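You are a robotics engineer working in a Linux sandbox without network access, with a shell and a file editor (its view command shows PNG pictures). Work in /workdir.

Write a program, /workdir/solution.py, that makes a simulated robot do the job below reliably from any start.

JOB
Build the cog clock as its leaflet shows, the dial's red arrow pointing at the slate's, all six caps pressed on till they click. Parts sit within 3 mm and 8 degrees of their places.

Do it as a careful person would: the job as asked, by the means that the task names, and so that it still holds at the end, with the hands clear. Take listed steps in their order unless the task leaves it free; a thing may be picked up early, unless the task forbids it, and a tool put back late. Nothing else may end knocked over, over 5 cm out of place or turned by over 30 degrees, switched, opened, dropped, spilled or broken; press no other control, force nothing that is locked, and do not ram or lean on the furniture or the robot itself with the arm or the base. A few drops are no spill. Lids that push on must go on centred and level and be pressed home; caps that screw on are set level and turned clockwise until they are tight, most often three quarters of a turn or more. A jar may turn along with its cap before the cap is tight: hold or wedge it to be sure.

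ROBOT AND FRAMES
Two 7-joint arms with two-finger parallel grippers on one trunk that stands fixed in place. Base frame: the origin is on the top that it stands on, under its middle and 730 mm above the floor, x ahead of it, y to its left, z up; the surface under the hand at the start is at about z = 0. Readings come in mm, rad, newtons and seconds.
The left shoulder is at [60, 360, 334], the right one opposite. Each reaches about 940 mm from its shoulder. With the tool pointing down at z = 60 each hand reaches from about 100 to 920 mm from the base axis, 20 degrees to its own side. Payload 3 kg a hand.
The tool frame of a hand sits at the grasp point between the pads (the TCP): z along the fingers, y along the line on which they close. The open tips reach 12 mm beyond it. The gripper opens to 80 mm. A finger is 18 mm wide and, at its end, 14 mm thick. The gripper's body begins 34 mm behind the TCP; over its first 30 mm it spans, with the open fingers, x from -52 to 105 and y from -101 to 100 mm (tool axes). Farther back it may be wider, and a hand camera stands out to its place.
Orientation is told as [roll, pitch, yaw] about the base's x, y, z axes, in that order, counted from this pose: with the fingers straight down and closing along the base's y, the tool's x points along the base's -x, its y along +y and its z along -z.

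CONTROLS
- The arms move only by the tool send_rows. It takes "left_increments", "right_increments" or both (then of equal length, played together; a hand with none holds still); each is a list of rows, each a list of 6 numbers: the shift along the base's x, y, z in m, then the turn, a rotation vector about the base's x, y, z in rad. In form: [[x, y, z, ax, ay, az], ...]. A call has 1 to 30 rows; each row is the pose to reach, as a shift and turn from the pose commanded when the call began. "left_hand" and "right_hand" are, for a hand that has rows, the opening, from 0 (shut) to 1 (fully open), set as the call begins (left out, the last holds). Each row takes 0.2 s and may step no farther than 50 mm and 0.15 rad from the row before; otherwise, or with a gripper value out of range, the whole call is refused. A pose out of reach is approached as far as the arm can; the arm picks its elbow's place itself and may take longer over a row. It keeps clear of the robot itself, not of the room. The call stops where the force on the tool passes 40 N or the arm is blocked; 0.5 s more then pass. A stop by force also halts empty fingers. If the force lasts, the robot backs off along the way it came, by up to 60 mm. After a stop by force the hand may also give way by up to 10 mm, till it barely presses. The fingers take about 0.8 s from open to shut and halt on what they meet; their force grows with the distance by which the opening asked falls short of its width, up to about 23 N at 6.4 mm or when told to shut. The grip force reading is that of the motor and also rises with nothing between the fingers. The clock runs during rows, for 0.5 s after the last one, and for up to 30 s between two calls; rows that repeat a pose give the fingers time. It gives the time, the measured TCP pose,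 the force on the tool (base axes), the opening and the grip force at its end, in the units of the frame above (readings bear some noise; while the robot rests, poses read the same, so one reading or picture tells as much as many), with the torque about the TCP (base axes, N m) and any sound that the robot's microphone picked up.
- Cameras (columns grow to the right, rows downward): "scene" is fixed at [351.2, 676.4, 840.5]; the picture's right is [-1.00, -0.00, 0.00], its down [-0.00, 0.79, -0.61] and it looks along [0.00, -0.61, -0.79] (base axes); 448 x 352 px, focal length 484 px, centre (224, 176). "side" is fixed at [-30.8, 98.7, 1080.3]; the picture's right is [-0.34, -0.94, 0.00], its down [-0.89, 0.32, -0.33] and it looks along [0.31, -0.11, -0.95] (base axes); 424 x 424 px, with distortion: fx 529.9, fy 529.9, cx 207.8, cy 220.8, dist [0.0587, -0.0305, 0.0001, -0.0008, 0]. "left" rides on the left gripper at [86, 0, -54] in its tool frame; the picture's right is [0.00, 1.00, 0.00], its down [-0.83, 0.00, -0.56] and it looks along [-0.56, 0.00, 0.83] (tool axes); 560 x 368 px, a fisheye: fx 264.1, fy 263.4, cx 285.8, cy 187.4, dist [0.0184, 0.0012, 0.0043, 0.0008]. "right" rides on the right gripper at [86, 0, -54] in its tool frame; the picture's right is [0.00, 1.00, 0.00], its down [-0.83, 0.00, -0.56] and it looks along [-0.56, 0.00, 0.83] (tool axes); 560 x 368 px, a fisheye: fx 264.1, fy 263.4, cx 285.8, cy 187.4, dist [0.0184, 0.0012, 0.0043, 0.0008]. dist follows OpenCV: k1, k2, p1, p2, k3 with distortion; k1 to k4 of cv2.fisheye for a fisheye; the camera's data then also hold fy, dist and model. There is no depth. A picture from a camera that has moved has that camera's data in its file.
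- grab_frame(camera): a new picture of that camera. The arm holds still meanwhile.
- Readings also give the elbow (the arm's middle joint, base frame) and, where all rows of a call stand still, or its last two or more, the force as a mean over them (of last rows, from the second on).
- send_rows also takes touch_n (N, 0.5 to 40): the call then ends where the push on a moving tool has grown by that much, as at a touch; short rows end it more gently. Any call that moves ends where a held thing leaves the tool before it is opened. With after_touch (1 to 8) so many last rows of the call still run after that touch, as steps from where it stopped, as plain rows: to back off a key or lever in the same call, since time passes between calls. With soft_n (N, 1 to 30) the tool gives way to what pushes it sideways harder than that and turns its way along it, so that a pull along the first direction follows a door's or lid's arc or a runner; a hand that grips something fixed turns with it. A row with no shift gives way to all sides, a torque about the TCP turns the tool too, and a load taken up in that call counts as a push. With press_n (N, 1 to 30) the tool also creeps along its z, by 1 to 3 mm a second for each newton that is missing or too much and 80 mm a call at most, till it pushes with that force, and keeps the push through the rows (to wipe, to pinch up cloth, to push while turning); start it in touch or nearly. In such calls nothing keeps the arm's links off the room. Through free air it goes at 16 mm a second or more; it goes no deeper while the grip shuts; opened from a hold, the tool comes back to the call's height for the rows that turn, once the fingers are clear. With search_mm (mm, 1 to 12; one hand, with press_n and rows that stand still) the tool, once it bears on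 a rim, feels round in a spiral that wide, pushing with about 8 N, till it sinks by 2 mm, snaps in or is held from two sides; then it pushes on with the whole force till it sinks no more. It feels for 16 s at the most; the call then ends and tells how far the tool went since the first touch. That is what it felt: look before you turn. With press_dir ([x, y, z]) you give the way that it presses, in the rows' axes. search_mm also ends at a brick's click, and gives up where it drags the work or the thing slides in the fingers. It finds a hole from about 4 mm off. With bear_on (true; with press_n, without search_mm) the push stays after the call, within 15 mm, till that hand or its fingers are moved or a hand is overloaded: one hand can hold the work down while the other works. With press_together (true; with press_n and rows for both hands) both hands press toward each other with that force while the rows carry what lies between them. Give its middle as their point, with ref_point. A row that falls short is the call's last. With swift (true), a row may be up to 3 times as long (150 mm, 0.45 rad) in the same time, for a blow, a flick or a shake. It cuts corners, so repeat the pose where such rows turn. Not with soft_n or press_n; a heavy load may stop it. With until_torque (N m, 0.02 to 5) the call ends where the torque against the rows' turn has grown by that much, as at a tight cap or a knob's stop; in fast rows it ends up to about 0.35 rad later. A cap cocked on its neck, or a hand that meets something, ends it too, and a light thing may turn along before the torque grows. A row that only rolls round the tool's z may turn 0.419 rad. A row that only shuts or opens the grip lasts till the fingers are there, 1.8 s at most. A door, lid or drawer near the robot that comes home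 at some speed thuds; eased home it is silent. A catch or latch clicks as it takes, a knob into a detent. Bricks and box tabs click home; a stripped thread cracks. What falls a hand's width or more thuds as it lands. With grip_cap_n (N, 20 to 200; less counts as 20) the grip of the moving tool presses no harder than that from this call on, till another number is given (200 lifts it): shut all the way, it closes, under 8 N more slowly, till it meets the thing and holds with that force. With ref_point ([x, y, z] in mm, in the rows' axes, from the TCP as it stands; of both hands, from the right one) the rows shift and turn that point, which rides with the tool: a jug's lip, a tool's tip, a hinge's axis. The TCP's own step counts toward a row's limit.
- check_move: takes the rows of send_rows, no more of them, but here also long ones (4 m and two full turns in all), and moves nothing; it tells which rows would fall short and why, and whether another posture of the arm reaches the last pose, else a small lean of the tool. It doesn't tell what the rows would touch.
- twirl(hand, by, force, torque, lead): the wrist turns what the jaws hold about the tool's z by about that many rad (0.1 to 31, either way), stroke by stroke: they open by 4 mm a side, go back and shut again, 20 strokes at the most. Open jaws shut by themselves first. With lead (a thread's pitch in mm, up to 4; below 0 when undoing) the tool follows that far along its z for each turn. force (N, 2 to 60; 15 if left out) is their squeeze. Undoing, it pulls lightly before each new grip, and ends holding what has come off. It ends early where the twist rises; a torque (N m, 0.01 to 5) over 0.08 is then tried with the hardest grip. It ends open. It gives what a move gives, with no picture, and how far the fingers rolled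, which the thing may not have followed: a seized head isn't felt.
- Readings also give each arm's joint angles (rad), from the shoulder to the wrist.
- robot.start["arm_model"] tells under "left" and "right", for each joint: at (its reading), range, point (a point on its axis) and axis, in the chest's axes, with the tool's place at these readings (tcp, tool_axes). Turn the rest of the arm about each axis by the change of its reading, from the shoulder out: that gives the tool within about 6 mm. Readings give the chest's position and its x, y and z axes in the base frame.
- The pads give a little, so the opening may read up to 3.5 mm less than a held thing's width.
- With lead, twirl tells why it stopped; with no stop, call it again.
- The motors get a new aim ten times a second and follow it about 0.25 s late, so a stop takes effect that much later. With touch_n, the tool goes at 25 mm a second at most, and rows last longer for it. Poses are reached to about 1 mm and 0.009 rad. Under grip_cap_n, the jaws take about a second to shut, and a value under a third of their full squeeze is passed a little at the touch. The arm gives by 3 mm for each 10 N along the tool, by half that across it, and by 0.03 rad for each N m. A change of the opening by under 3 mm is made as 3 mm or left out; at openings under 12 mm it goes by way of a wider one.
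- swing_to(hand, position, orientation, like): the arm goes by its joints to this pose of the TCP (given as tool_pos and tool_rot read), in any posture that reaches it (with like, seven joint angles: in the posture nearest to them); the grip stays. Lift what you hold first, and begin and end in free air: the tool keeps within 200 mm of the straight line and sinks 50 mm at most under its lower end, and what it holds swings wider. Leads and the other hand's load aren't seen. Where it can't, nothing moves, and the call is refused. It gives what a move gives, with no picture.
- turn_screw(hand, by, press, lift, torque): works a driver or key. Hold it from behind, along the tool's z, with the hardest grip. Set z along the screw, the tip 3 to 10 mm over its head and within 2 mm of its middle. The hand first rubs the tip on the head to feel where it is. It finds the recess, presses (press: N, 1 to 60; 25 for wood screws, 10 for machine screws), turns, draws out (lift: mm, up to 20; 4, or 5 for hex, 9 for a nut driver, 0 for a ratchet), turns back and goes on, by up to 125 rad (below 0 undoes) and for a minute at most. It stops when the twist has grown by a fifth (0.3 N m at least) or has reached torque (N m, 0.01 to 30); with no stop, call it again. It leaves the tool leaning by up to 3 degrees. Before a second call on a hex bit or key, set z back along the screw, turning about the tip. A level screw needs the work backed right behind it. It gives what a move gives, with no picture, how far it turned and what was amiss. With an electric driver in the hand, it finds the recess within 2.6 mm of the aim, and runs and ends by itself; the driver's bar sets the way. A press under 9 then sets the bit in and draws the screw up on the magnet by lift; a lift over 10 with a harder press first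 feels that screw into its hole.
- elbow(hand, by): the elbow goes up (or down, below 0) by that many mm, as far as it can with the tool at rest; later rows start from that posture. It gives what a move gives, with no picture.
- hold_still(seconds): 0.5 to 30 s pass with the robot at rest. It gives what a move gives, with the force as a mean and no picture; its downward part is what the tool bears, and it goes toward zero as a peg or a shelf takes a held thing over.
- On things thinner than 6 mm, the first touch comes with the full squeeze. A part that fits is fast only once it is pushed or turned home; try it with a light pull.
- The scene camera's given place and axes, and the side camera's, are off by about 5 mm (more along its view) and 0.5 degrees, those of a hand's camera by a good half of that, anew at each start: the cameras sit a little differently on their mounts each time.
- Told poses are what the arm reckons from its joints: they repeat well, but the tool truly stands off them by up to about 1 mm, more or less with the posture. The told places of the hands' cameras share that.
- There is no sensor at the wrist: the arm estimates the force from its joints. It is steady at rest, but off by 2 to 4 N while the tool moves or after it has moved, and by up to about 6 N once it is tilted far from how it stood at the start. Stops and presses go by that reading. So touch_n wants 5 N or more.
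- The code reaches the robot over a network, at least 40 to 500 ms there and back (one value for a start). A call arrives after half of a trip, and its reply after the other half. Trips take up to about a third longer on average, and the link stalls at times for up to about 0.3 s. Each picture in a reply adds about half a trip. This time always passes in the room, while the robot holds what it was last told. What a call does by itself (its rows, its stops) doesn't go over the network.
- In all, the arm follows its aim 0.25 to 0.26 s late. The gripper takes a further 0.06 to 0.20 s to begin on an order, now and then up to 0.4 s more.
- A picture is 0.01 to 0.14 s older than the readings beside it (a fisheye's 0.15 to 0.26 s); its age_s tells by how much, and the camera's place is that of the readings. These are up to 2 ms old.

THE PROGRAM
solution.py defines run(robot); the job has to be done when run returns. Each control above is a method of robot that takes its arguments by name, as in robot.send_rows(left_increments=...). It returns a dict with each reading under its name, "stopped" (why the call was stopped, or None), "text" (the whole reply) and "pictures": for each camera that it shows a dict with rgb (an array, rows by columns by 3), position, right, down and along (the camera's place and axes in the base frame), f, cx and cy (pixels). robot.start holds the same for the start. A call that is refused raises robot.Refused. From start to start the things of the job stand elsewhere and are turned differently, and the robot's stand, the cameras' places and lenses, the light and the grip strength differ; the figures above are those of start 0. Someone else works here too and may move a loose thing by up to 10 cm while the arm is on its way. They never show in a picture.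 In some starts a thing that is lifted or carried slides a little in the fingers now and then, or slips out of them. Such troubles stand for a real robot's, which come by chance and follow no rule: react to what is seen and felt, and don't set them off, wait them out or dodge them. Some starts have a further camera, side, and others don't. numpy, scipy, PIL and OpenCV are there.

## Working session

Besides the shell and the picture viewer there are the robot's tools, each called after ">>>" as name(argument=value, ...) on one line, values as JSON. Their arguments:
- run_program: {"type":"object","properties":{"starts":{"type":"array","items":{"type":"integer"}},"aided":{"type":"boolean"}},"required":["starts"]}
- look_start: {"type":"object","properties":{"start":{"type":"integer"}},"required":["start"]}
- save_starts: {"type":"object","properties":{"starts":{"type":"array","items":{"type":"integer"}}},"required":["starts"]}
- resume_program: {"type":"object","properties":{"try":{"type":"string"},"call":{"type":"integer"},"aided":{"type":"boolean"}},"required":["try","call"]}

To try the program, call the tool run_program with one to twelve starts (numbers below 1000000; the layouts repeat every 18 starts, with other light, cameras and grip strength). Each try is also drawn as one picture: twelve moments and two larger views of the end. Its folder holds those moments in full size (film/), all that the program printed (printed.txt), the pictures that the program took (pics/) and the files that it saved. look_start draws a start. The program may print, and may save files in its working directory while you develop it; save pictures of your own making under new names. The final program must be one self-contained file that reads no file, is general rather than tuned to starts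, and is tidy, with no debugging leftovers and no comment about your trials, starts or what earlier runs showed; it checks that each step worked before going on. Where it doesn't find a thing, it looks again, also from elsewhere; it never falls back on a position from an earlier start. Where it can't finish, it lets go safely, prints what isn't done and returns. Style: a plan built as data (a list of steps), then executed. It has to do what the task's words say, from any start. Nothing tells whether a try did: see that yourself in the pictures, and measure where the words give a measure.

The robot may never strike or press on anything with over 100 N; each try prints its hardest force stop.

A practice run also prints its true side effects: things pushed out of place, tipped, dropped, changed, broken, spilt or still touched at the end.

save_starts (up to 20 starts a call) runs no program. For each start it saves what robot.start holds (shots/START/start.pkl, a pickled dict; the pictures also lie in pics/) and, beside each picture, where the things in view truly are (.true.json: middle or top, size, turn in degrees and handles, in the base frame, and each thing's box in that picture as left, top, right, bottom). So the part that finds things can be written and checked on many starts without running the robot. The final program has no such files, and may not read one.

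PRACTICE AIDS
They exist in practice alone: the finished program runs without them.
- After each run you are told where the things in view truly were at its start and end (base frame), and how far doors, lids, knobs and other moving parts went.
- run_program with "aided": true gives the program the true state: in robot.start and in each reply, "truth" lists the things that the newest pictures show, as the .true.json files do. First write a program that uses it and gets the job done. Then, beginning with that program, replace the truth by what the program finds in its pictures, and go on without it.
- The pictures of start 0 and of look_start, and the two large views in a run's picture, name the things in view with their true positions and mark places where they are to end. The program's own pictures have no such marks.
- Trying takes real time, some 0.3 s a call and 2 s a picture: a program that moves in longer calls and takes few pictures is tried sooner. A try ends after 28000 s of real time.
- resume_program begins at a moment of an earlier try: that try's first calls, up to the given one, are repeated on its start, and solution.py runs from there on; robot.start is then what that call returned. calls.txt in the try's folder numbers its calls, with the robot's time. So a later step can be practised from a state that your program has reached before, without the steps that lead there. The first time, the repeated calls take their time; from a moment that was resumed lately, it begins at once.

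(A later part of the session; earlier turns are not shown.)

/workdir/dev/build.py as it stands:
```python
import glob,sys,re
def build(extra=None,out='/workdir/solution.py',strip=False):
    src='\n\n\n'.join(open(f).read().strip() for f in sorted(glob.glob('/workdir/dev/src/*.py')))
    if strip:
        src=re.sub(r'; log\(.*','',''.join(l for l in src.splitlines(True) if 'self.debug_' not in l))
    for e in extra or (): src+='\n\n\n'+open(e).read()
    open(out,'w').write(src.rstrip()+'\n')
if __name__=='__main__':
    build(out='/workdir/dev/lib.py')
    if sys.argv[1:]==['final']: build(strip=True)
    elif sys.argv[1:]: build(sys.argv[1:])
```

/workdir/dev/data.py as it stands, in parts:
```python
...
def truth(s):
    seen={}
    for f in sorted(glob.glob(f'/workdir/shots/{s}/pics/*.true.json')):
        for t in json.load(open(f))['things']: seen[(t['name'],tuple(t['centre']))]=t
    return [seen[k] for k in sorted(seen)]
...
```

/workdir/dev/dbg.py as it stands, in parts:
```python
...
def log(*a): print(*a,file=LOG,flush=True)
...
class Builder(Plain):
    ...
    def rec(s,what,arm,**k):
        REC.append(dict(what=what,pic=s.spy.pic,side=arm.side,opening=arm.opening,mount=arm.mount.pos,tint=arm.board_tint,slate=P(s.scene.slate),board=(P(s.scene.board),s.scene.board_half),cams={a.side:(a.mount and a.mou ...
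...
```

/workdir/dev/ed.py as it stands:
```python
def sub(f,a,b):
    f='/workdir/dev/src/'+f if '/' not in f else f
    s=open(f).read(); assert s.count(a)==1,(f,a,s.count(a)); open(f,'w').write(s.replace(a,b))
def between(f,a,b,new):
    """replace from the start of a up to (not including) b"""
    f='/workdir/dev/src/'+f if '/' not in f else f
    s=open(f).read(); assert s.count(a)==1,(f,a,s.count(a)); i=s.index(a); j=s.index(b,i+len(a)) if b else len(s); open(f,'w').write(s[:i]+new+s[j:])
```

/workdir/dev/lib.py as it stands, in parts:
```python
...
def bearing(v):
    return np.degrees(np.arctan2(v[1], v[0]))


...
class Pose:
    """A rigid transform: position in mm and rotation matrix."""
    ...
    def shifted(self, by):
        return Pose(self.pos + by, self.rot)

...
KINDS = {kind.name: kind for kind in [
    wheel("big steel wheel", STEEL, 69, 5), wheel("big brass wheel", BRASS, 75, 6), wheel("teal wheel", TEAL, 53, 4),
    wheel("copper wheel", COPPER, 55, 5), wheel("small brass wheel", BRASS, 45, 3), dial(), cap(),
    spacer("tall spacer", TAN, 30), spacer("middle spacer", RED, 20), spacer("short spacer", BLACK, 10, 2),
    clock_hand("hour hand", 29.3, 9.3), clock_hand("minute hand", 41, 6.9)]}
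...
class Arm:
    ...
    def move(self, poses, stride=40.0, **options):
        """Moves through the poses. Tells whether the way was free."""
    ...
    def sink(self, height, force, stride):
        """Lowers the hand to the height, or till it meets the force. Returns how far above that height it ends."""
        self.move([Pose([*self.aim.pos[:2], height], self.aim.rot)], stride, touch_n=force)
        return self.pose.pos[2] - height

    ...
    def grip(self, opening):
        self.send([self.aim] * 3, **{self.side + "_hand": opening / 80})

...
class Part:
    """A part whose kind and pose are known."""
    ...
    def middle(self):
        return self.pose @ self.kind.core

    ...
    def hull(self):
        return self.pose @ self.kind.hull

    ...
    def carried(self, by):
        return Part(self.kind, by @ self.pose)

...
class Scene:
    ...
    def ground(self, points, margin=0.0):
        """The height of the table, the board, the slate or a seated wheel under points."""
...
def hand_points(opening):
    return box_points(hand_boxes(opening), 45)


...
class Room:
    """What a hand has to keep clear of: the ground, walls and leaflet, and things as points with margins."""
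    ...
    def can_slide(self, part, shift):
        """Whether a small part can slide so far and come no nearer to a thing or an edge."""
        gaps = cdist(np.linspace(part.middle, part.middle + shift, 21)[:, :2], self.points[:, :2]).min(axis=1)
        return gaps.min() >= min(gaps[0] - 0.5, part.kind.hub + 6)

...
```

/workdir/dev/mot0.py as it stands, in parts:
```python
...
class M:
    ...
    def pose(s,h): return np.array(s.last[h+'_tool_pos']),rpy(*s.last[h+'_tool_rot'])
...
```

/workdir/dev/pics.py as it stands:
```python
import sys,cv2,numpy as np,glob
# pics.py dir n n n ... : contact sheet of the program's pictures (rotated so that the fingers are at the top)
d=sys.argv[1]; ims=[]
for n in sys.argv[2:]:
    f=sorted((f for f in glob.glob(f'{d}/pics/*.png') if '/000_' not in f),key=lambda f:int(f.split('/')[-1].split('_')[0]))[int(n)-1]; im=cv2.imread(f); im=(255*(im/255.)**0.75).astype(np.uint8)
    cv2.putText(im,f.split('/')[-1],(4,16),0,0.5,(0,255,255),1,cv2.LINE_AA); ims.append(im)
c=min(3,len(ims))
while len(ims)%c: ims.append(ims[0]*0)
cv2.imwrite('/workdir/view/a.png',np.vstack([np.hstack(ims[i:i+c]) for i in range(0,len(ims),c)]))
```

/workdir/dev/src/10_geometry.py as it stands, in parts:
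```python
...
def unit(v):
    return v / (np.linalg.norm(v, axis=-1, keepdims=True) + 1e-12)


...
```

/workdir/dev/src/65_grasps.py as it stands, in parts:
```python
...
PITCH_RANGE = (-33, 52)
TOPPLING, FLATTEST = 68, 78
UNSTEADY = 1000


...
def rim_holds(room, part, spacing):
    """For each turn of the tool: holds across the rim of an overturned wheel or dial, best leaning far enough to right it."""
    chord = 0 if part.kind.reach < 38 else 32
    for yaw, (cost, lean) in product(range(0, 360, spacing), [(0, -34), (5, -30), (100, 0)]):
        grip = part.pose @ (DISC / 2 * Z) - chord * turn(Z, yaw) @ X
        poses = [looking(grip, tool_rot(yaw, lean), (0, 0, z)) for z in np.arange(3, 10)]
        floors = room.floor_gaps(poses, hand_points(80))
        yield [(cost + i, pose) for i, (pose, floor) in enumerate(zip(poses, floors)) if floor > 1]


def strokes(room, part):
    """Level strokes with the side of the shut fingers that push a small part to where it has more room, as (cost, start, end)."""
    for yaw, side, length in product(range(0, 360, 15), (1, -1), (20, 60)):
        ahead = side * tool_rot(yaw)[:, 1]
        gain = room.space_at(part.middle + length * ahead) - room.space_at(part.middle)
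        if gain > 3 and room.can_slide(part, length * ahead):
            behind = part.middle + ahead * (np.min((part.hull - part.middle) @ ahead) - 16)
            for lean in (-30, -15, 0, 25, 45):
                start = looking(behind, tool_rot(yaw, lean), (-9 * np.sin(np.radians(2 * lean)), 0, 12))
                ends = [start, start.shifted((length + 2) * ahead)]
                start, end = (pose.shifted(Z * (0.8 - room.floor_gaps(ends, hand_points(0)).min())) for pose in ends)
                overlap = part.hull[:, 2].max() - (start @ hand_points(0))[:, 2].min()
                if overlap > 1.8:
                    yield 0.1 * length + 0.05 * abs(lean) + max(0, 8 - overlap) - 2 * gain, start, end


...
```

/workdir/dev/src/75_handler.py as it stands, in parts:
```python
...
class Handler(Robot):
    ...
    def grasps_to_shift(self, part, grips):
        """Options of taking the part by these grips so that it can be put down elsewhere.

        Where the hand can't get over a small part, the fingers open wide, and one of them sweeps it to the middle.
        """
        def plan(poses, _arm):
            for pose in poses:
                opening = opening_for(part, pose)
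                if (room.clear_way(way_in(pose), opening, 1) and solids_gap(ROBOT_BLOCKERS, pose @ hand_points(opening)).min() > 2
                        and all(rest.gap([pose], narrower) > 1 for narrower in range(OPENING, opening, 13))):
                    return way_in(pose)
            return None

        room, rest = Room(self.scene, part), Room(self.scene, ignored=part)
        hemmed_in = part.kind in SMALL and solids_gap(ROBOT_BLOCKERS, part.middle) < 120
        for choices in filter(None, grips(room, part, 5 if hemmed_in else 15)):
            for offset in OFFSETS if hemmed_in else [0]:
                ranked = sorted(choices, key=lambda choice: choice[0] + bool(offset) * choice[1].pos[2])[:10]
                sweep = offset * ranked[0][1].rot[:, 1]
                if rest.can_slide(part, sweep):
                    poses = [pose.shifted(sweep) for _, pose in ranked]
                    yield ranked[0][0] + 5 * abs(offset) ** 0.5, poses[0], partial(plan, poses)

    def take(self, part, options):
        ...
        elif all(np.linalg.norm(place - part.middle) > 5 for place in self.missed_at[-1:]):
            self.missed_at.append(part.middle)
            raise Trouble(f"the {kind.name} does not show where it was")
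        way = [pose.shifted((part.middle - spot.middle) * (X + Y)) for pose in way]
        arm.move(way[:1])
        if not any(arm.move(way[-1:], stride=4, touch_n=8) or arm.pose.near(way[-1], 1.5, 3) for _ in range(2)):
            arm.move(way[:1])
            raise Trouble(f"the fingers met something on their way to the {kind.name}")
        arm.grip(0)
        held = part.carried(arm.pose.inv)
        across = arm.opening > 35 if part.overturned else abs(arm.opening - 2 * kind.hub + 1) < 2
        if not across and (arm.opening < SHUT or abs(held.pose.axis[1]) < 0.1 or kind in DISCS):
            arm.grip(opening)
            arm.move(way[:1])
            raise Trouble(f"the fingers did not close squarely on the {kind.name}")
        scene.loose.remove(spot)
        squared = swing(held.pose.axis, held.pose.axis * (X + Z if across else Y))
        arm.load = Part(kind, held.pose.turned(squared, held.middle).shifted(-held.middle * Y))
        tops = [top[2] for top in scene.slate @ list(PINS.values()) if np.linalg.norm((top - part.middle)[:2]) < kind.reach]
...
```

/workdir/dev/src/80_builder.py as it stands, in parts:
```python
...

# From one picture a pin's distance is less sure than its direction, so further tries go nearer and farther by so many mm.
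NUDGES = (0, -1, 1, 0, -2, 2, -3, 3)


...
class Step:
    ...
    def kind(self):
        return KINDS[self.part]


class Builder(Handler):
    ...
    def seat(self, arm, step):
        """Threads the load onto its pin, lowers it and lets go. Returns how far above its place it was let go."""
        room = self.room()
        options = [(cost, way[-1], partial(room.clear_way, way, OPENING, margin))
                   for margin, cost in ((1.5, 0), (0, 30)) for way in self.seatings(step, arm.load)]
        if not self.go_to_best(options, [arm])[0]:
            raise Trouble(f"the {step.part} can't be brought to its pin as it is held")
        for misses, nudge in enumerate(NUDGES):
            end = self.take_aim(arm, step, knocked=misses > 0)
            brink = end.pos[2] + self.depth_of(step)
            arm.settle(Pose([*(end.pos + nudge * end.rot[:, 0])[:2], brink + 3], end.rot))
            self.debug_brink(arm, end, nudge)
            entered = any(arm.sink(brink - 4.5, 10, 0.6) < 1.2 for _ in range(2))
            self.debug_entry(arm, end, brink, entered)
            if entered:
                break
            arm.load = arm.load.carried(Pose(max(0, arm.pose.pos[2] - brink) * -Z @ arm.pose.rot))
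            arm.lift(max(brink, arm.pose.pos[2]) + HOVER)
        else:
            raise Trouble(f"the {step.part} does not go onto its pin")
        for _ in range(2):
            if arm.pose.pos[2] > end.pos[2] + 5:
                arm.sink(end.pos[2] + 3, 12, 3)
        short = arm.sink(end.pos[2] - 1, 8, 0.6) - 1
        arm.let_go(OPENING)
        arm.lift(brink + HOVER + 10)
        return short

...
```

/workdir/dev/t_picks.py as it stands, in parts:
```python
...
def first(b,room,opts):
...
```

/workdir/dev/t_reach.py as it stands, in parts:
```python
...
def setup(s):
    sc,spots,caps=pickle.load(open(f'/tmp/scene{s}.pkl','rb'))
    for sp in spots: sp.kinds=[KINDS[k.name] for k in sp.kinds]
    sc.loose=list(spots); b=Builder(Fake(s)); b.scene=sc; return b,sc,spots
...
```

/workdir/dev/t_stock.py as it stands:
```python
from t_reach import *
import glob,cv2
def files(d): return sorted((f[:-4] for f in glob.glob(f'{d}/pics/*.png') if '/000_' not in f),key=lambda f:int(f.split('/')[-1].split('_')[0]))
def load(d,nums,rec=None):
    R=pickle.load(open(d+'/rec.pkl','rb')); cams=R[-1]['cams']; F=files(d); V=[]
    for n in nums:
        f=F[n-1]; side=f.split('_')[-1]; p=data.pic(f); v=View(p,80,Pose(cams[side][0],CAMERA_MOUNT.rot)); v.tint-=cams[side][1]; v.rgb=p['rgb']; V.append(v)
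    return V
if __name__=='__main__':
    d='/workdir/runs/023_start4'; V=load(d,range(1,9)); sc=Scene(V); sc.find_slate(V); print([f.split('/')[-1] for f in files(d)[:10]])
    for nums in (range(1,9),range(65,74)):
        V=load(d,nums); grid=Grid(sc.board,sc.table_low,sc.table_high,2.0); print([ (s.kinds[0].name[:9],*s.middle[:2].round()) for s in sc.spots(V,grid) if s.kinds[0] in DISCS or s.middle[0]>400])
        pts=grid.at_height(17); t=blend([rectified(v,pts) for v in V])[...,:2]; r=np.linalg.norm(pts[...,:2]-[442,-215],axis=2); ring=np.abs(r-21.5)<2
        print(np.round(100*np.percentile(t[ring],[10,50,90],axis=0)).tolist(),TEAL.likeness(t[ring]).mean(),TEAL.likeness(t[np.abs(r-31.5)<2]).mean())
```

```bash
cd /workdir && sed -n '/STEP.* tall spacer/,/STEP.* middle/p;/STEP.* small brass/,/STEP.* dial/p' runs/035_start17/log.txt | grep -v "^  slate" | cut -c1-190 | head -150
```

```text
STEP 344 tall spacer centre t 470 cpu 35
 examine 355 p50 [94.7, 258.2, 5.0] 10 -> ('tall spacer', [97.2, 255.8, 15.0], 'e[1.2, -1.2, 0.0] tilt 0/0 ey 0.0') 1s
 take 355 tall spacer 96 None  0s
  TROUBLE the fingers did not close squarely on the tall spacer
 examine 384 p53 [97.2, 255.8, 15.0] 10 -> ('tall spacer', [83.5, 251.9, 8.0], 'e[1.5, -1.0, -0.0] tilt 90/90 ey 0.0') 1s
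 take 384 tall spacer 0 None  0s
 take 384 tall spacer 450 None  2s
 take 384 tall spacer 3865 None  5s
 push 384 tall spacer [83.5, 251.9, 8.0] False 0s
 examine 398 p55 [148.5, 241.4, 16.1] 10 -> ('short spacer', [149.1, 241.8, 17.0], 'e[1.2, -1.2, 0.0] tilt 0/0 ey 0.0') 3s
 take 410 short spacer 2503 ('left', 14.2, 'hub', [-5.3, 0.0, 10.2], 'tilt', 53, 'yaw', -49, 'j', [0.2, 0.2, 2.8]) p56 sh0.76 d[0.0, -0.3] 10s
 aside 417 [341.7, 176.3, 17.2] tilt 1
 take 417 tall spacer 0 None  0s
 take 417 tall spacer 450 None  2s
  # 418 check (row 17: the arm would meet the robot's body; short by 12.0 mm and 0.0 rad; no clear postu
  # 420 check (row 17: the arm would meet the robot's body; short by 12.0 mm and 0.0 rad; no clear postu
 take 421 tall spacer 3865 None  5s
 push 421 tall spacer [83.5, 251.9, 8.0] False 0s
 examine 436 p58 [147.6, 189.8, 17.0] 10 -> ('cap', [150.1, 188.8, 18.0], 'e[1.2, -1.2, 0.0] tilt 0/0 ey 0.0') 2s
 take 446 cap 2592 ('left', 14.9, 'hub', [-5.8, -0.0, 10.8], 'tilt', 50, 'yaw', -40, 'j', [0.2, 0.2, 2.8]) p59 sh0.75 d[0.0, -0.1] 12s
 aside 453 [381.9, 236.2, 18.0] tilt 0
 take 453 tall spacer 0 None  0s
 take 453 tall spacer 450 None  2s
 take 466 tall spacer 3865 ('left', 29.7, 'hub', [-6.2, 0.0, 11.7], 'tilt', 56, 'yaw', -64, 'j', [0.3, 0.1, 2.9]) p60 sh0.69 d[0.0, -0.4] 5s
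 aside 472 [461.5, 397.2, 8.0] tilt 90
 examine 487 p62 [461.5, 397.2, 8.0] 30 -> ('tall spacer', [461.5, 395.6, 8.0], 'e[0.4, -1.4, -0.0] tilt 90/90 ey 0.0') 2s
 take 487 tall spacer 0 None  0s
 take 499 tall spacer 24 ('left', 14.9, 'hub', [-0.3, -0.0, 11.1], 'tilt', 34, 'yaw', -151, 'j', [0.5, 0.0, 2.3]) p63 sh0.46 d[-0.1, -0.4] 1s
 aside 506 [462.3, 416.7, 15.5] tilt 4
 examine 517 p65 [462.3, 416.7, 15.5] 12 -> ('tall spacer', [463.1, 414.6, 15.0], 'tilt 0') 1s
 take 529 tall spacer 96 ('left', 14.9, 'hub', [-0.1, 0.0, 19.9], 'tilt', 12, 'yaw', 10, 'j', [0.3, 0.0, 2.5]) p66 sh0.66 d[0.1, 0.3] 2s
  load 534 p67 firm sh0.76 net87 d[-0.3, 0.0, -0.0] r[-0.1, 0.0] e[1.8, -0.8, -0.7] tilt 0/179 ey 0.0 | -13
  # 538 send_rows {'touch_n': 10} [320.5, -49.7, 124.0] F [-0.3, 1.4, 0.3] w 14.9 touch 
  entry 539 True nudge,brink 0 [-0.5, -0.4] at [-0.5, 0.4] depth 4.4 left
  seated 543 -0.3 
  confirm 544 p68 sh0.69 d[-0.0, 0.0, -0.5] dyaw 0.0 e[0.2, -1.5, 0.1] tilt 0/180 ey 0.0
STEP 544 middle spacer upper right t 838 cpu 126
STEP 752 small brass wheel upper right t 1131 cpu 142
 examine 763 p96 [359.8, 432.6, 5.0] 10 -> ('small brass wheel', [361.2, 429.1, 6.0], 'e[1.2, -0.8, 0.0] tilt 180/180 ey 43.9') 2s
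 take 763 small brass wheel 0 None  0s
 take 775 small brass wheel 67 ('left', 43.2, 'hub', [2.5, 0.0, 10.3], 'tilt', 34, 'yaw', -75, 'j', [0.2, 0.0, 2.8]) p97 sh0.50 d[-0.4, -0.1] 0s
 aside 783 [382.2, 437.2, 23.1] tilt 68
 examine 797 p99 [382.2, 437.2, 23.1] 30 -> ('small brass wheel', [383.2, 412.8, 6.0], 'e[1.2, -1.2, 0.0] tilt 0/0 ey -0.0') 5s
 take 809 small brass wheel 72 ('left', 14.9, 'hub', [0.3, -0.0, 12.8], 'tilt', 12, 'yaw', 7, 'j', [0.2, 0.0, 2.8]) p100 sh0.64 d[0.2, 0.4] 1s
  load 814 p101 firm sh0.52 net56 d[0.2, -0.1, 0.1] r[-0.0, -0.7] e[1.0, -0.8, -0.1] tilt 0/1 ey 0.9 | -18
  # 817 send_rows {'touch_n': 10} [372.9, -102.4, 80.8] F [-0.6, 2.1, 2.1] w 14.9 touch 
  entry 818 False nudge,brink 0 [0.0, -0.1] at [0.3, 0.2] depth 2.0 left
  load 820 p102 firm sh0.55 net60 d[-0.2, -0.0, 0.0] r[0.0, -0.7] e[1.6, -1.0, -0.9] tilt 0/0 ey 0.7 | -17
  # 822 send_rows {'touch_n': 10} [374.1, -102.7, 81.5] F [-0.2, 1.8, 2.4] w 14.9 touch 
  entry 823 False nudge,brink -1 [-1.2, -0.1] at [-1.5, -0.4] depth 1.2 left
  load 825 p103 firm sh0.56 net61 d[-0.1, 0.0, 0.0] r[0.0, 0.6] e[1.3, -1.5, -0.0] tilt 0/1 ey 0.7 | -21
  entry 830 False nudge,brink 1 [1.7, -0.6] at [0.7, 0.3] depth 3.0 left
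  load 832 p104 firm sh0.59 net75 d[0.1, 0.0, -0.0] r[0.0, -1.0] e[1.4, -0.5, -0.4] tilt 0/1 ey 1.2 | -21
  # 836 send_rows {'touch_n': 10} [373.7, -103.1, 80.9] F [-1.9, 0.3, 0.9] w 14.9 touch 
  entry 837 False nudge,brink 0 [-0.7, -0.5] at [-0.7, -0.5] depth 1.7 left
  load 839 p105 firm sh0.55 net65 d[-0.0, 0.1, 0.0] r[0.0, -0.3] e[1.0, -0.6, -0.2] tilt 0/1 ey 1.4 | -19
  # 843 send_rows {'touch_n': 10} [375.1, -103.4, 81.3] F [-1.1, 1.0, 1.6] w 14.9 touch 
  entry 844 False nudge,brink -2 [-2.2, -0.3] at [-2.6, -0.7] depth 1.4 left
  load 846 p106 firm sh0.58 net77 d[0.0, -0.0, -0.0] r[0.0, 0.6] e[1.0, -1.5, -0.9] tilt 0/2 ey 1.4 | -19
  # 850 send_rows {'touch_n': 10} [370.8, -103.8, 81.6] F [-3.8, 1.9, 2.2] w 14.9 touch 
  entry 851 False nudge,brink 2 [2.0, 0.3] at [1.5, -1.4] depth 0.9 left
  load 853 p107 firm sh0.58 net71 d[-0.1, -0.0, 0.0] r[0.0, 0.1] e[1.9, -0.6, -0.6] tilt 0/1 ey 1.1 | -18
  # 857 send_rows {'touch_n': 10} [375.8, -102.9, 81.3] F [0.6, 2.3, 0.7] w 14.9 touch 
  entry 858 False nudge,brink -3 [-2.6, 0.2] at [-3.2, -0.5] depth 1.3 left
  load 860 p108 firm sh0.55 net69 d[0.0, -0.0, 0.0] r[0.0, 0.2] e[1.5, -0.4, -0.7] tilt 0/2 ey 0.6 | -20
  entry 865 False nudge,brink 3 [3.2, -0.4] at [2.7, -1.4] depth 1.2 left
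  TROUBLE the small brass wheel does not go onto its pin
 aside 874 [482.0, 416.4, 6.1] tilt 0
 examine 889 p110 [482.0, 416.4, 6.1] 12 -> ('small brass wheel', [482.1, 415.6, 6.0], 'e[1.1, -1.4, 0.0] tilt 0/0 ey -0.6') 2s
 take 901 small brass wheel 72 ('left', 14.5, 'hub', [-0.8, 0.0, 13.1], 'tilt', 12, 'yaw', 166, 'j', [0.3, 0.0, 2.5]) p111 sh0.57 d[-0.1, -0.2] 1s
  load 906 p112 firm sh0.68 net78 d[-1.5, -0.0, -0.0] r[0.0, 1.2] e[0.2, -0.4, -0.5] tilt 0/0 ey -2.4 | -16
  entry 911 False nudge,brink 0 [0.4, 0.2] at [-0.3, 0.2] depth 2.7 left
  load 913 p113 firm sh0.58 net55 d[-0.0, -0.2, 0.0] r[0.0, 0.4] e[0.7, -0.3, -0.6] tilt 0/0 ey -2.3 | -16
  entry 917 True nudge,brink -1 [-1.1, -0.1] at [-1.2, -0.4] depth 4.7 left
  seated 921 0.2 
  confirm 922 p114 sh0.60 d[-0.1, -0.4, -0.3] dyaw 0.9 e[0.6, -0.7, -0.0] tilt 0/0 ey -1.8
STEP 922 cap lower right t 1403 cpu 157
 examine 933 p116 [381.9, 236.2, 18.0] 12 -> ('cap', [382.3, 235.9, 18.0], 'e[0.3, -1.0, 0.0] tilt 0/0 ey 0.0') 1s
 take 945 cap 96 ('left', 14.5, 'hub', [0.0, -0.0, 10.3], 'tilt', 12, 'yaw', -28, 'j', [0.2, -0.0, 2.7]) p117 sh0.62 d[-0.0, 0.2] 1s
  load 950 p118 firm sh0.76 net39 d[0.6, -0.2, -0.1] r[-0.0, 0.0] e[1.0, -1.1, 0.1] tilt 0/0 ey 0.0 | 0
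  entry 955 True nudge,brink 0 [-0.1, 0.2] at [0.6, -0.1] depth 6.2 left
  # 956 send_rows {'touch_n': 8} [285.1, -116.3, 53.6] F [-1.7, 0.9, 3.2] w 14.5 touch 
  seated 958 1.7 
  confirm 959 p119 sh0.79 d[0.0, 0.0, 1.4] dyaw 0.0 e[0.1, -0.7, 0.1] tilt 0/0 ey 0.0
  # 964 send_rows {'touch_n': 20} [283.5, -115.1, 60.6] F [-2.3, 2.2, 3.9] w 0.0 touch ['heard: snap']
STEP 966 cap upper left t 1470 cpu 160
 examine 986 p121 [212.0, -298.1, 17.0] 10 -> ('cap', [212.8, -297.1, 18.0], 'tilt 0') 1s
 take 1004 cap 96 ('left', 14.9, 'hub', [0.5, -0.0, 11.5], 'tilt', 25, 'yaw', -13, 'j', [0.9, 0.0, 1.4]) p122 sh0.79 d[-0.6, -0.2] 1s
  load 1009 p123 firm sh0.76 net44 d[1.3, -0.1, 0.0] r[0.0, 0.0] tilt 0 | -8
  entry 1011 True nudge,brink 0 [-0.1, -0.2] at [0.6, 0.5] depth 4.3 left
  # 1012 send_rows {'touch_n': 8} [353.8, 10.3, 53.9] F [-2.1, 0.1, 2.5] w 14.9 touch 
  seated 1014 2.2 
  confirm 1015 p124 sh0.87 d[-0.2, -0.1, 2.0] dyaw 0.0 tilt 0
  # 1020 send_rows {'touch_n': 20} [348.5, 10.3, 60.5] F [-2.6, 3.0, 5.2] w 0.0 touch ['heard: snap']
STEP 1022 cap left t 1548 cpu 163
 examine 1033 p126 [95.1, 75.8, 5.0] 10 -> ('cap', [96.8, 76.0, 6.0], 'e[0.9, -1.0, 0.0] tilt 0/0 ey 0.0') 1s
 take 1046 cap 96 ('left', 14.9, 'hub', [0.2, 0.0, 11.7], 'tilt', 25, 'yaw', 1, 'j', [0.2, 0.1, 2.9]) p127 sh0.85 d[0.1, 0.2] 0s
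  load 1052 p128 firm sh0.70 net37 d[0.7, -0.1, 0.0] r[0.0, 0.0] e[1.5, -1.2, -0.0] tilt 0/0 ey 0.0 | -7
  entry 1056 True nudge,brink 0 [-0.2, 0.7] at [-0.2, 1.0] depth 3.9 left
  seated 1059 1.6 
  confirm 1060 p129 sh0.92 d[0.1, -0.3, 2.6] dyaw 0.0 e[0.8, -0.8, 0.7] tilt 0/0 ey 0.0
  confirm 1068 p130 sh0.82 d[0.3, -0.1, 0.9] dyaw 0.0 e[1.0, -0.5, -0.3] tilt 0/0 ey 0.0
  # 1073 send_rows {'touch_n': 20} [293.5, 21.0, 70.5] F [-1.4, 1.0, 4.0] w 0.0 touch ['heard: snap']
STEP 1075 cap right t 1624 cpu 165
 examine 1090 p132 [218.7, 240.1, 17.0] 10 -> ('cap', [219.1, 238.8, 18.0], 'tilt 0') 1s
 take 1108 cap 96 ('right', 14.9, 'hub', [-0.0, 0.0, 11.4], 'tilt', 25, 'yaw', 0, 'j', [0.7, 0.1, 1.8]) p133 sh0.75 d[0.3, -0.3] 1s
  load 1113 p134 firm sh0.87 net57 d[0.9, 0.0, -0.0] r[0.0, -0.0] tilt 0 | -5
  # 1117 send_rows {'touch_n': 10} [340.1, -130.3, 67.3] F [0.7, 0.8, 0.6] w 14.9 touch 
  entry 1118 True nudge,brink 0 [0.1, 0.4] at [0.6, 1.1] depth 4.6 right
  # 1119 send_rows {'touch_n': 8} [339.9, -129.9, 63.9] F [0.3, 0.6, 1.8] w 14.9 touch 
  seated 1121 2.0 
  confirm 1122 p135 sh0.93 d[-0.1, 0.2, 2.6] dyaw 0.0 tilt 0
  confirm 1134 p136 sh0.88 d[0.2, 0.0, 1.1] dyaw 0.0 tilt 0
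  # 1139 send_rows {'touch_n': 20} [335.7, -131.6, 70.7] F [-1.5, 2.0, 3.2] w 0.0 touch ['heard: snap']
STEP 1141 cap upper right t 1720 cpu 168
 examine 1162 p138 [118.6, -223.0, 5.0] 10 -> ('cap', [120.7, -222.8, 6.0], 'e[0.7, -0.8, 0.0] tilt 0/0 ey 0.0') 1s
 take 1162 cap 25 None  0s
  # 1172 send_rows {'touch_n': 8} [129.5, -217.6, 26.5] F [0.8, 0.5, 0.8] w 27.1 touch 
  # 1173 send_rows {'touch_n': 8} [126.6, -219.7, 23.5] F [-0.1, 0.6, 1.2] w 27.1 touch 
  TROUBLE the fingers met something on their way to the cap
 examine 1191 p141 [120.7, -222.8, 6.0] 10 -> ('cap', [120.7, -222.7, 6.0], 'e[0.7, -0.7, 0.0] tilt 0/0 ey 0.0') 1s
 take 1191 cap 25 None  0s
  # 1201 send_rows {'touch_n': 8} [130.0, -218.6, 26.6] F [1.0, 1.4, 0.9] w 26.7 touch 
  # 1202 send_rows {'touch_n': 8} [129.9, -218.5, 26.7] F [1.4, 0.8, 0.1] w 26.7 touch 
  TROUBLE the fingers met something on their way to the cap
 examine 1220 p144 [120.7, -222.7, 6.0] 10 -> ('cap', [120.7, -222.6, 6.0], 'e[0.8, -0.6, 0.0] tilt 0/0 ey 0.0') 1s
 take 1220 cap 24 None  0s
 take 1232 cap 1498 ('right', 14.5, 'hub', [-8.8, 0.0, 11.5], 'tilt', 46, 'yaw', 27, 'j', [0.2, 0.2, 3.0]) p145 sh0.81 d[-0.2, -0.1] 8s
 aside 1237 [382.0, -263.4, 18.0] tilt 0
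 examine 1248 p147 [382.0, -263.4, 18.0] 12 -> ('cap', [383.0, -264.7, 18.0], 'e[0.1, 0.3, 0.0] tilt 0/0 ey 0.0') 1s
 take 1260 cap 96 ('right', 14.5, 'hub', [0.5, 0.0, 10.8], 'tilt', 12, 'yaw', 29, 'j', [0.2, 0.0, 2.8]) p148 sh0.70 d[-0.3, -0.8] 0s
  # 1262 send_rows {} [385.7, -264.3, 70.1] F [1.1, 0.2, -1.1] w 0.0 the held thing left the tool 
  TROUBLE the cap slipped out of the fingers
 examine 1274 p150 [383.4, -265.6, 18.0] 40 -> ('cap', [384.6, -267.1, 18.0], 'e[0.6, -1.1, 0.0] tilt 0/0 ey 0.0') 2s
 take 1286 cap 96 ('right', 14.9, 'hub', [-0.3, -0.0, 10.6], 'tilt', 12, 'yaw', 0, 'j', [0.2, 0.0, 2.8]) p151 sh0.68 d[-0.4, 0.4] 0s
  load 1291 p152 firm sh0.57 net22 d[0.9, 0.0, 0.1] r[0.0, -0.0] e[-0.0, -0.9, 0.6] tilt 0/1 ey 0.0 | -1
  entry 1295 True nudge,brink 0 [-0.1, 0.1] at [0.5, 1.1] depth 3.5 right
  # 1296 send_rows {'touch_n': 8} [371.9, -102.4, 74.1] F [-1.1, 2.7, 0.3] w 14.9 touch 
  seated 1298 1.8 
  confirm 1299 p153 sh0.76 d[-0.1, 0.2, 1.3] dyaw 0.0 e[0.1, -1.2, 0.3] tilt 0/0 ey 0.0
  # 1304 send_rows {'touch_n': 20} [372.1, -102.8, 80.4] F [1.1, 0.0, 2.9] w 0.0 touch ['heard: snap']
STEP 1306 dial centre t 1962 cpu 203
```

```bash
cd /workdir && sed -n '356,372p' runs/035_start17/calls.txt | cut -c1-200; python - <<'EOF'
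import glob,re,collections
C=collections.Counter(); seqs=[]
for f in sorted(glob.glob('/workdir/runs/0*/log.txt')):
    if int(f.split('/')[-2][:3])<25: continue
    cur=[]; step=''
    for l in open(f):
        if l.startswith('STEP'): step=' '.join(l.split()[2:4])
        m=re.match(r'  entry \d+ (\w+) nudge,brink (\S+) \[.*?\] at (\[.*?\]) depth (\S+) (\w+)',l)
        if m:
            cur.append((m[2],m[3].replace(' ',''),m[4]))
            if m[1]=='True': C[len(cur)]+=1; (len(cur)>1) and seqs.append((f.split('/')[-2],step,m[5],cur)); cur=[]
        if 'does not go onto' in l: C['fail']+=1; seqs.append((f.split('/')[-2],step,'FAIL',cur)); cur=[]
print(C)
for d,s,side,c in seqs: print(d[:3],d[9:],s[:10],side[0],' '.join(f"{n}{a}{dp}" for n,a,dp in c))
EOF
```

```text
356 513.1 s check_move
357 513.3 s check_move
358 514.9 s send_rows
359 516.5 s swing_to
360 516.8 s check_move
361 518.5 s send_rows
362 519.7 s send_rows
363 521.0 s send_rows
364 521.3 s grab_frame
365 522.6 s send_rows
366 525.2 s send_rows
367 527.4 s send_rows
368 529.5 s send_rows
369 530.7 s send_rows
370 532.1 s send_rows
371 533.9 s send_rows
372 534.2 s check_move
Counter({1: 337, 2: 25, 3: 10, 4: 3, 'fail': 1})
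025 4 small bras l 0[-0.9,-0.0]3.1 -1[-1.3,-0.1]4.7
025 9 copper whe l 0[0.2,0.3]1.1 -1[-1.9,-0.4]4.2
026 0 small bras l 0[-0.6,1.1]2.9 -1[-1.0,0.2]3.1 1[-0.5,0.9]3.1 0[-0.8,0.4]5.7
026 10 short spac l 0[-0.2,-0.8]3.3 -1[-1.2,-0.6]4.8
026 12 big brass l 0[-0.8,-0.5]2.8 -1[-0.7,-0.8]2.9 1[-0.3,-1.1]4.3
026 12 middle spa l 0[-0.9,-0.6]2.8 -1[-1.9,-0.7]4.3
026 12 teal wheel r 0[-0.2,0.7]3.2 -1[-0.4,0.9]4.3
026 2 dial centr r 0[0.3,0.6]1.4 -1[-0.6,0.2]-0.2 1[0.9,0.8]3.7
027 10 big steel r 0[-1.1,0.8]3.1 -1[-0.7,0.6]4.4
027 10 big brass l 0[-0.0,-0.8]3.1 -1[-0.8,-0.6]2.8 1[-0.1,-0.7]4.4
027 10 short spac r 0[0.7,-0.6]1.9 -1[-1.5,0.0]0.5 1[0.4,0.4]1.0 0[-0.1,-0.7]4.1
029 0 copper whe l 0[-0.0,-0.3]1.5 -1[-1.3,0.4]4.3
029 0 dial centr l 0[-0.7,-0.5]-0.4 -1[0.0,0.4]2.2 1[0.6,0.2]4.3
029 10 big brass r 0[0.5,-0.3]3.2 -1[-0.4,-0.4]3.3 1[0.7,-0.1]3.3
029 10 minute han l 0[-0.2,-0.8]2.0 -1[-0.3,-0.7]3.7
029 5 big steel r 0[-0.2,0.6]2.9 -1[-0.3,1.0]4.0
029 5 short spac l 0[0.6,-0.8]3.1 -1[0.4,-0.6]3.2 1[0.5,-0.4]3.9
029 5 cap left r 0[-1.1,-0.4]-0.8 -1[-1.0,0.7]0.7 1[1.2,-0.2]4.2
029 9 hour hand l 0[-1.2,-0.6]3.2 -1[-1.6,-0.3]5.0
030 13 big brass l 0[-0.6,-0.6]2.6 -1[-1.1,-0.2]3.5
030 13 short spac l 0[-0.9,-0.3]3.0 -1[-1.3,-0.1]3.7
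030 13 copper whe l 0[-0.7,0.5]3.2 -1[-1.2,0.0]5.0
030 6 copper whe l 0[-1.2,0.5]3.2 -1[-0.8,0.2]4.4
030 7 tall space l 0[0.8,-0.6]1.4 -1[-0.9,0.6]4.9
030 8 short spac l 0[-1.0,-0.9]3.0 -1[-1.9,-1.1]3.4
031 16 small bras r 0[-0.1,0.5]2.8 -1[-0.7,1.0]3.7
031 16 minute han r 0[-1.3,0.8]2.5 -1[-1.7,0.1]3.9
031 17 big brass l 0[0.6,0.4]3.0 -1[0.2,0.8]5.9
031 17 middle spa l 0[-0.5,-0.3]1.6 -1[-0.7,0.3]2.1 1[0.6,0.3]4.2
031 17 short spac l 0[0.4,-0.0]3.0 -1[-2.2,0.3]3.8
031 17 teal wheel r 0[-1.0,-0.0]3.2 -1[-0.9,0.1]4.3
031 17 small bras l 0[0.4,-0.1]2.8 -1[-3.1,-0.1]2.1 1[0.6,-0.0]5.3
031 17 dial centr l 0[1.0,-0.5]2.0 -1[0.1,-0.2]1.6 1[0.8,-0.4]4.0
035 17 middle spa l 0[0.4,0.4]2.9 -1[-0.4,0.5]8.5
035 17 small bras F 0[0.3,0.2]2.0 -1[-1.5,-0.4]1.2 1[0.7,0.3]3.0 0[-0.7,-0.5]1.7 -2[-2.6,-0.7]1.4 2[1.5,-1.4]0.9 -3[-3.2,-0.5]1.3 3[2.7,-1.4]1.2
035 17 small bras l 0[-0.3,0.2]2.7 -1[-1.2,-0.4]4.7
035 7 big steel r 0[-0.9,0.4]1.4 -1[0.6,0.3]4.3
035 7 short spac l 0[-0.5,0.5]3.1 -1[-1.3,0.3]4.2
035 7 small bras l 0[-0.7,0.1]2.9 -1[-1.2,-1.3]1.5 1[-0.5,-0.0]3.3 0[-0.1,0.7]3.8
```

```bash
cd /workdir && python dev/pics.py runs/035_start17 50 51 52 && cd dev && timeout 100 python - <<'EOF'
from t_stock import *
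d='/workdir/runs/035_start17'; R=pickle.load(open(d+'/rec.pkl','rb')); r=[r for r in R if r['what']=='take' and r['pic']==51][0]
v=load(d,[51])[0]; part=Part(KINDS[r['part'][0]],Pose(*r['part'][1])); np.set_printoptions(precision=1)
print(r['opening'],v.tool.pos,180-v.tool.tilt,bearing(-v.tool.rot[:,0]),part.carried(v.tool.shifted(30*v.tool.axis).inv).middle)
EOF
```

```text
79.5 [ 90.4 212.4  48.2] 55.82701063540455 -63.84069195857414 [-7.3 25.  18.5]
```

View /workdir/view/a.png

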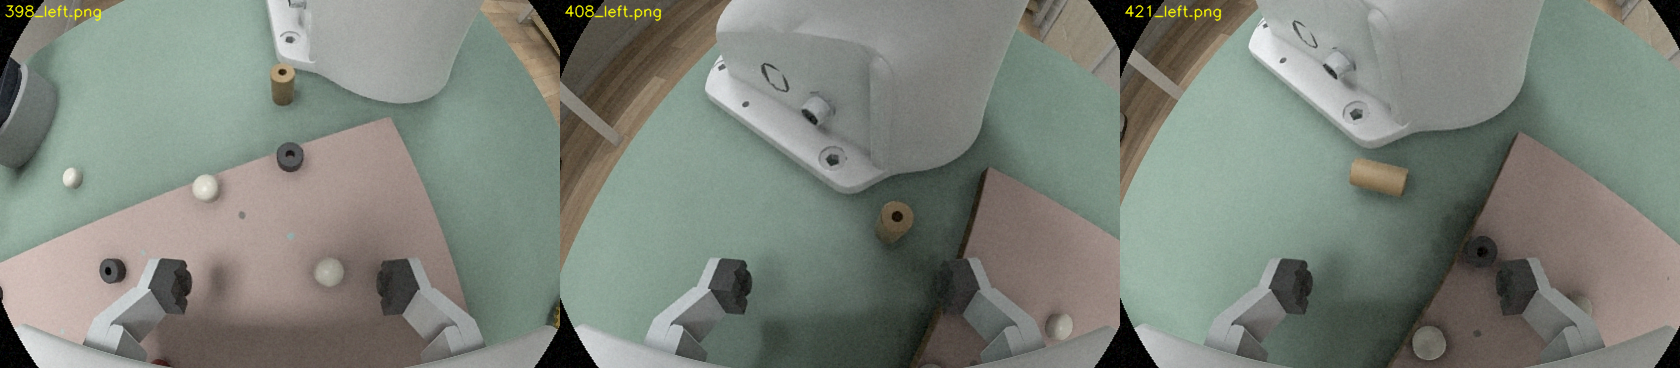

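```bash
cd /workdir && cat > /tmp/e.py <<'EOF'
from ed import *
sub('75_handler.py','''                if rest.can_slide(part, sweep):
                    poses = [pose.shifted(sweep) for _, pose in ranked]
                    yield''','''                poses = [pose.shifted(sweep) for _, pose in ranked if not offset or meets_low(pose, part)]
                if poses and rest.can_slide(part, sweep):
                    yield''')
sub('65_grasps.py','''def strokes(room, part):''','''def meets_low(pose, part):
    """Whether a finger at this pose would slide the part along rather than topple it."""
    return min((pose @ hand_points(0))[:, 2].min(), part.hull[:, 2].max() - 4) < part.hull[:, 2].min() + 9


def strokes(room, part):''')
sub('75_handler.py','''        arm.grip(0)
        held = part.carried(arm.pose.inv)
''','''        if part.overturned and kind.reach > WIDEST_RIM:
            arm.move([arm.aim.shifted(NESTLE * unit((part.middle - arm.aim.pos) * (X + Y)))], stride=4)
        arm.grip(0)
        held = part.carried(arm.pose.inv)
''')
sub('65_grasps.py','''    """For each turn of the tool: holds across the rim of an overturned wheel or dial, best leaning far enough to right it."""
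    chord = 0 if part.kind.reach < 38 else 32
''','''    """For each turn of the tool: holds across the rim of an overturned wheel or dial, best leaning far enough to right it.

    Round a rim that is too wide for them, the fingers come down off its middle, to be nestled up to it before they shut.
    """
    chord = 34 * (part.kind.reach > WIDEST_RIM)
''')
sub('65_grasps.py','TOPPLING, FLATTEST = 68, 78\n','TOPPLING, FLATTEST = 68, 78\nWIDEST_RIM, NESTLE = 38, 9\n')
sub('80_builder.py','''# From one picture a pin's distance is less sure than its direction, so further tries go nearer and farther by so many mm.
NUDGES = (0, -1, 1, 0, -2, 2, -3, 3)
''','''# Shifts along the tool's x and y for finding a pin. From one picture its distance is less sure than its direction.
NUDGES = [(0, 0), (-1, 0), (1, 0), (0, 0), (0, 1), (0, -1), (-2, 0), (2, 0), (-3, 0), (3, 0)]
''')
sub('80_builder.py','(end.pos + nudge * end.rot[:, 0])[:2]','(end @ [*nudge, 0])[:2]')
sub('80_builder.py','any(arm.sink(brink - 4.5, 10, 0.6) < 1.2 for _ in range(2))','any(depth - arm.sink(brink - depth, 10, 0.6) > 3.3 for depth in (4.5, 6.5))')
EOF
PYTHONPATH=/workdir/dev python /tmp/e.py; python dev/build.py dev/dbg.py; cat dev/t_picks.py | cut -c1-250; grep -n "__matmul__" -A8 dev/src/10_geometry.py
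```

```text
from t_reach import *
import glob
def first(b,room,opts):
    best=[]
    for arm in b.arms if opts else ():
        arm.aim=GATES[arm.side]; arm.opening=80; c=strain(arm,room,[o[1] for o in opts])+[o[0] for o in opts]; n=0
        for i in np.argsort(c):
            if not np.isfinite(c[i]) or n>30: break
            w=opts[i][2](arm)
            if w and np.isfinite(strain(arm,room,[*w,w[-1].shifted(25*Z)])).all():
                n+=1; q=arm.linkage.solve(w[:1])[0][0]
                if next(ways_up(arm,room,w[0],q),None): best.append(f"{arm.side[0]} c{c[i]:.0f} n{n} j1 {q[0]:.1f}"); break
        else: n=-n
        if not best or best[-1][0]!=arm.side[0]: best.append(f"{arm.side[0]} - n{n}")
    return ' | '.join(best)
def job(a):
    s,name,pose=a; b,sc,spots=setup(s); part=Part(KINDS[name],Pose(*pose)); sc.loose=[part]; t=time.time()
    return f"{s} {name} {part.middle} "+first(b,Room(sc),list(b.grasps_to_shift(part,steady_holds)))+f" {time.time()-t:.0f}s"
if __name__=='__main__':
    from multiprocessing import Pool
    J={}
    for d in glob.glob('/workdir/runs/02[5-9]_*')+glob.glob('/workdir/runs/03*'):
        if not os.path.exists(d+'/rec.pkl'): continue
        s=int(d.split('start')[1])%18
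        for r in pickle.load(open(d+'/rec.pkl','rb')):
            if r['what']=='take' and r['part'][1][0][0]<115: J[s,*np.round(r['part'][1][0][:2]/20)]=(s,*r['part'])
    for t in Pool(2).imap(job,[J[k] for k in sorted(J)]): print(t)
81:    def __matmul__(self, other):
82-        if isinstance(other, Pose):
83-            return Pose(self @ other.pos, self.rot @ other.rot)
84-        return np.asarray(other, float) @ self.rot.T + self.pos
85-
86-    @property
87-    def inv(self):
88-        return Pose(-self.rot.T @ self.pos, self.rot.T)
89-
```

```bash
cd /workdir && cat > /tmp/e.py <<'EOF'
from ed import *
between('65_grasps.py','def meets_low(pose, part):','def strokes(','''def topples(pose, part):
    """Whether a finger at this pose, sweeping the part along, would meet it so high that it falls over."""
    return np.ptp(part.hull[:, 2]) > 18 and (pose @ hand_points(0))[:, 2].min() > part.hull[:, 2].min() + 9


''')
sub('75_handler.py','if not offset or meets_low(pose, part)]','if not (offset and topples(pose, part))]')
EOF
PYTHONPATH=/workdir/dev python /tmp/e.py; python dev/build.py dev/dbg.py; cd dev; cat > t_tall.py <<'EOF'
from t_picks import *
def job(a):
    s,name,xy,alone=a; b,sc,spots=setup(s); g=sc.ground(np.array([[*xy,0]]))[0]; part=Part(KINDS[name],Pose([*xy,g]))
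    sc.loose=[part]+[t for t in spots if np.linalg.norm(t.middle[:2]-xy)>(140 if alone else 12)]; t=time.time()
    return f"{s} {name} {xy} {alone} "+' || '.join(first(b,Room(sc),list(b.grasps_to_shift(part,f))) for f in (steady_holds,pinches))+f" {time.time()-t:.0f}s"
if __name__=='__main__':
    from multiprocessing import Pool
    J=[]
    for s in range(18):
        for t in data.truth(s):
            for n in ('tall spacer','middle spacer'):
                c=t['centre']
                if n in t['name'] and t['tilt'] in (0,180) and c[0]<190: J+=[(s,n,(c[0]+1,c[1]-1),a) for a in (0,1)]
    for t in Pool(2).imap(job,J): print(t)
EOF
timeout 560 python t_tall.py
```

```text
0 tall spacer (156.0, 175.0) 0 l c3 n1 j1 0.9 | r c3 n1 j1 1.1 || l c5 n1 j1 0.8 | r c5 n1 j1 1.1 27s
0 tall spacer (156.0, 175.0) 1 l c3 n1 j1 0.9 | r c3 n1 j1 1.1 || l c5 n1 j1 1.0 | r c5 n1 j1 1.1 27s
1 tall spacer (155.0, 117.0) 0 l c2 n1 j1 0.9 | r c1 n1 j1 1.3 || l c5 n1 j1 0.9 | r c4 n1 j1 1.3 27s
1 tall spacer (155.0, 117.0) 1 l c2 n1 j1 0.9 | r c1 n1 j1 1.3 || l c5 n1 j1 0.9 | r c4 n1 j1 1.3 27s
3 tall spacer (178.0, 348.0) 0 l c39 n1 j1 -0.1 | r c18 n1 j1 1.2 || l c77 n1 j1 0.1 | r c58 n1 j1 1.2 15s
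3 tall spacer (178.0, 348.0) 1 l c32 n1 j1 0.1 | r c18 n1 j1 1.2 || l c70 n1 j1 0.1 | r c34 n1 j1 1.2 16s
4 tall spacer (163.0, 207.0) 0 l c5 n1 j1 0.9 | r c3 n1 j1 1.1 || l c8 n1 j1 1.0 | r c5 n1 j1 1.1 19s
4 tall spacer (163.0, 207.0) 1 l c5 n1 j1 0.9 | r c3 n1 j1 1.1 || l c8 n1 j1 1.0 | r c5 n1 j1 1.1 20s
5 tall spacer (150.0, 238.0) 0 l c12 n1 j1 1.0 | r c13 n1 j1 1.1 || l c19 n1 j1 1.0 | r c20 n1 j1 1.2 28s
5 tall spacer (150.0, 238.0) 1 l c12 n1 j1 0.9 | r c6 n1 j1 1.1 || l c19 n1 j1 0.9 | r c7 n1 j1 1.1 29s
6 middle spacer (160.0, 202.0) 0 l c6 n1 j1 1.0 | r c7 n1 j1 1.1 || l c15 n1 j1 1.0 | r c16 n1 j1 1.1 21s
6 middle spacer (160.0, 202.0) 1 l c6 n1 j1 1.0 | r c5 n1 j1 1.1 || l c15 n1 j1 1.0 | r c14 n1 j1 1.1 20s
8 middle spacer (162.0, 172.0) 0 l c3 n1 j1 0.8 | r c2 n1 j1 1.3 || l c7 n1 j1 1.0 | r c5 n1 j1 1.3 19s
8 middle spacer (162.0, 172.0) 1 l c3 n1 j1 0.8 | r c2 n1 j1 1.3 || l c7 n1 j1 1.0 | r c5 n1 j1 1.3 19s
8 tall spacer (92.0, 202.0) 0 l c30 n1 j1 1.2 | r c10 n1 j1 1.3 || l c32 n1 j1 1.2 | r c19 n1 j1 1.3 27s
8 tall spacer (92.0, 202.0) 1 l c17 n1 j1 0.9 | r c10 n1 j1 1.3 || l c21 n1 j1 1.0 | r c19 n1 j1 1.3 26s
9 middle spacer (132.0, 247.0) 0 l - n0 | r c69 n1 j1 1.3 || l - n0 | r - n0 7s
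9 middle spacer (132.0, 247.0) 1 l - n0 | r c69 n1 j1 1.3 || l - n0 | r - n0 7s
9 tall spacer (104.0, 167.0) 0 l c15 n1 j1 0.8 | r c10 n1 j1 1.3 || l c21 n1 j1 0.9 | r c13 n1 j1 1.3 25s
9 tall spacer (104.0, 167.0) 1 l c15 n1 j1 0.8 | r c10 n1 j1 1.3 || l c21 n1 j1 0.9 | r c13 n1 j1 1.3 25s
13 middle spacer (164.0, 95.0) 0 l c2 n1 j1 1.0 | r c2 n1 j1 1.2 || l c6 n1 j1 1.0 | r c4 n1 j1 1.2 13s
13 middle spacer (164.0, 95.0) 1 l c2 n1 j1 1.0 | r c2 n1 j1 1.2 || l c6 n1 j1 1.0 | r c4 n1 j1 1.2 14s
16 middle spacer (142.0, 232.0) 0 l c16 n1 j1 1.1 | r c14 n1 j1 1.2 || l c19 n1 j1 1.1 | r c29 n1 j1 1.2 20s
16 middle spacer (142.0, 232.0) 1 l c10 n1 j1 1.2 | r c5 n1 j1 1.1 || l c15 n1 j1 1.2 | r c14 n1 j1 1.1 20s
16 tall spacer (177.0, 336.0) 0 l c31 n1 j1 0.2 | r c19 n1 j1 1.2 || l c66 n1 j1 0.2 | r c37 n1 j1 1.2 15s
16 tall spacer (177.0, 336.0) 1 l c31 n1 j1 0.2 | r c19 n1 j1 1.2 || l c66 n1 j1 0.2 | r c37 n1 j1 1.2 15s
17 tall spacer (97.0, 256.0) 0 l - n0 | r c92 n1 j1 0.7 || l c118 n1 j1 1.3 | r - n1 27s
17 tall spacer (97.0, 256.0) 1 l c72 n1 j1 1.2 | r c85 n1 j1 1.2 || l c101 n1 j1 1.3 | r c88 n1 j1 1.2 26s
```

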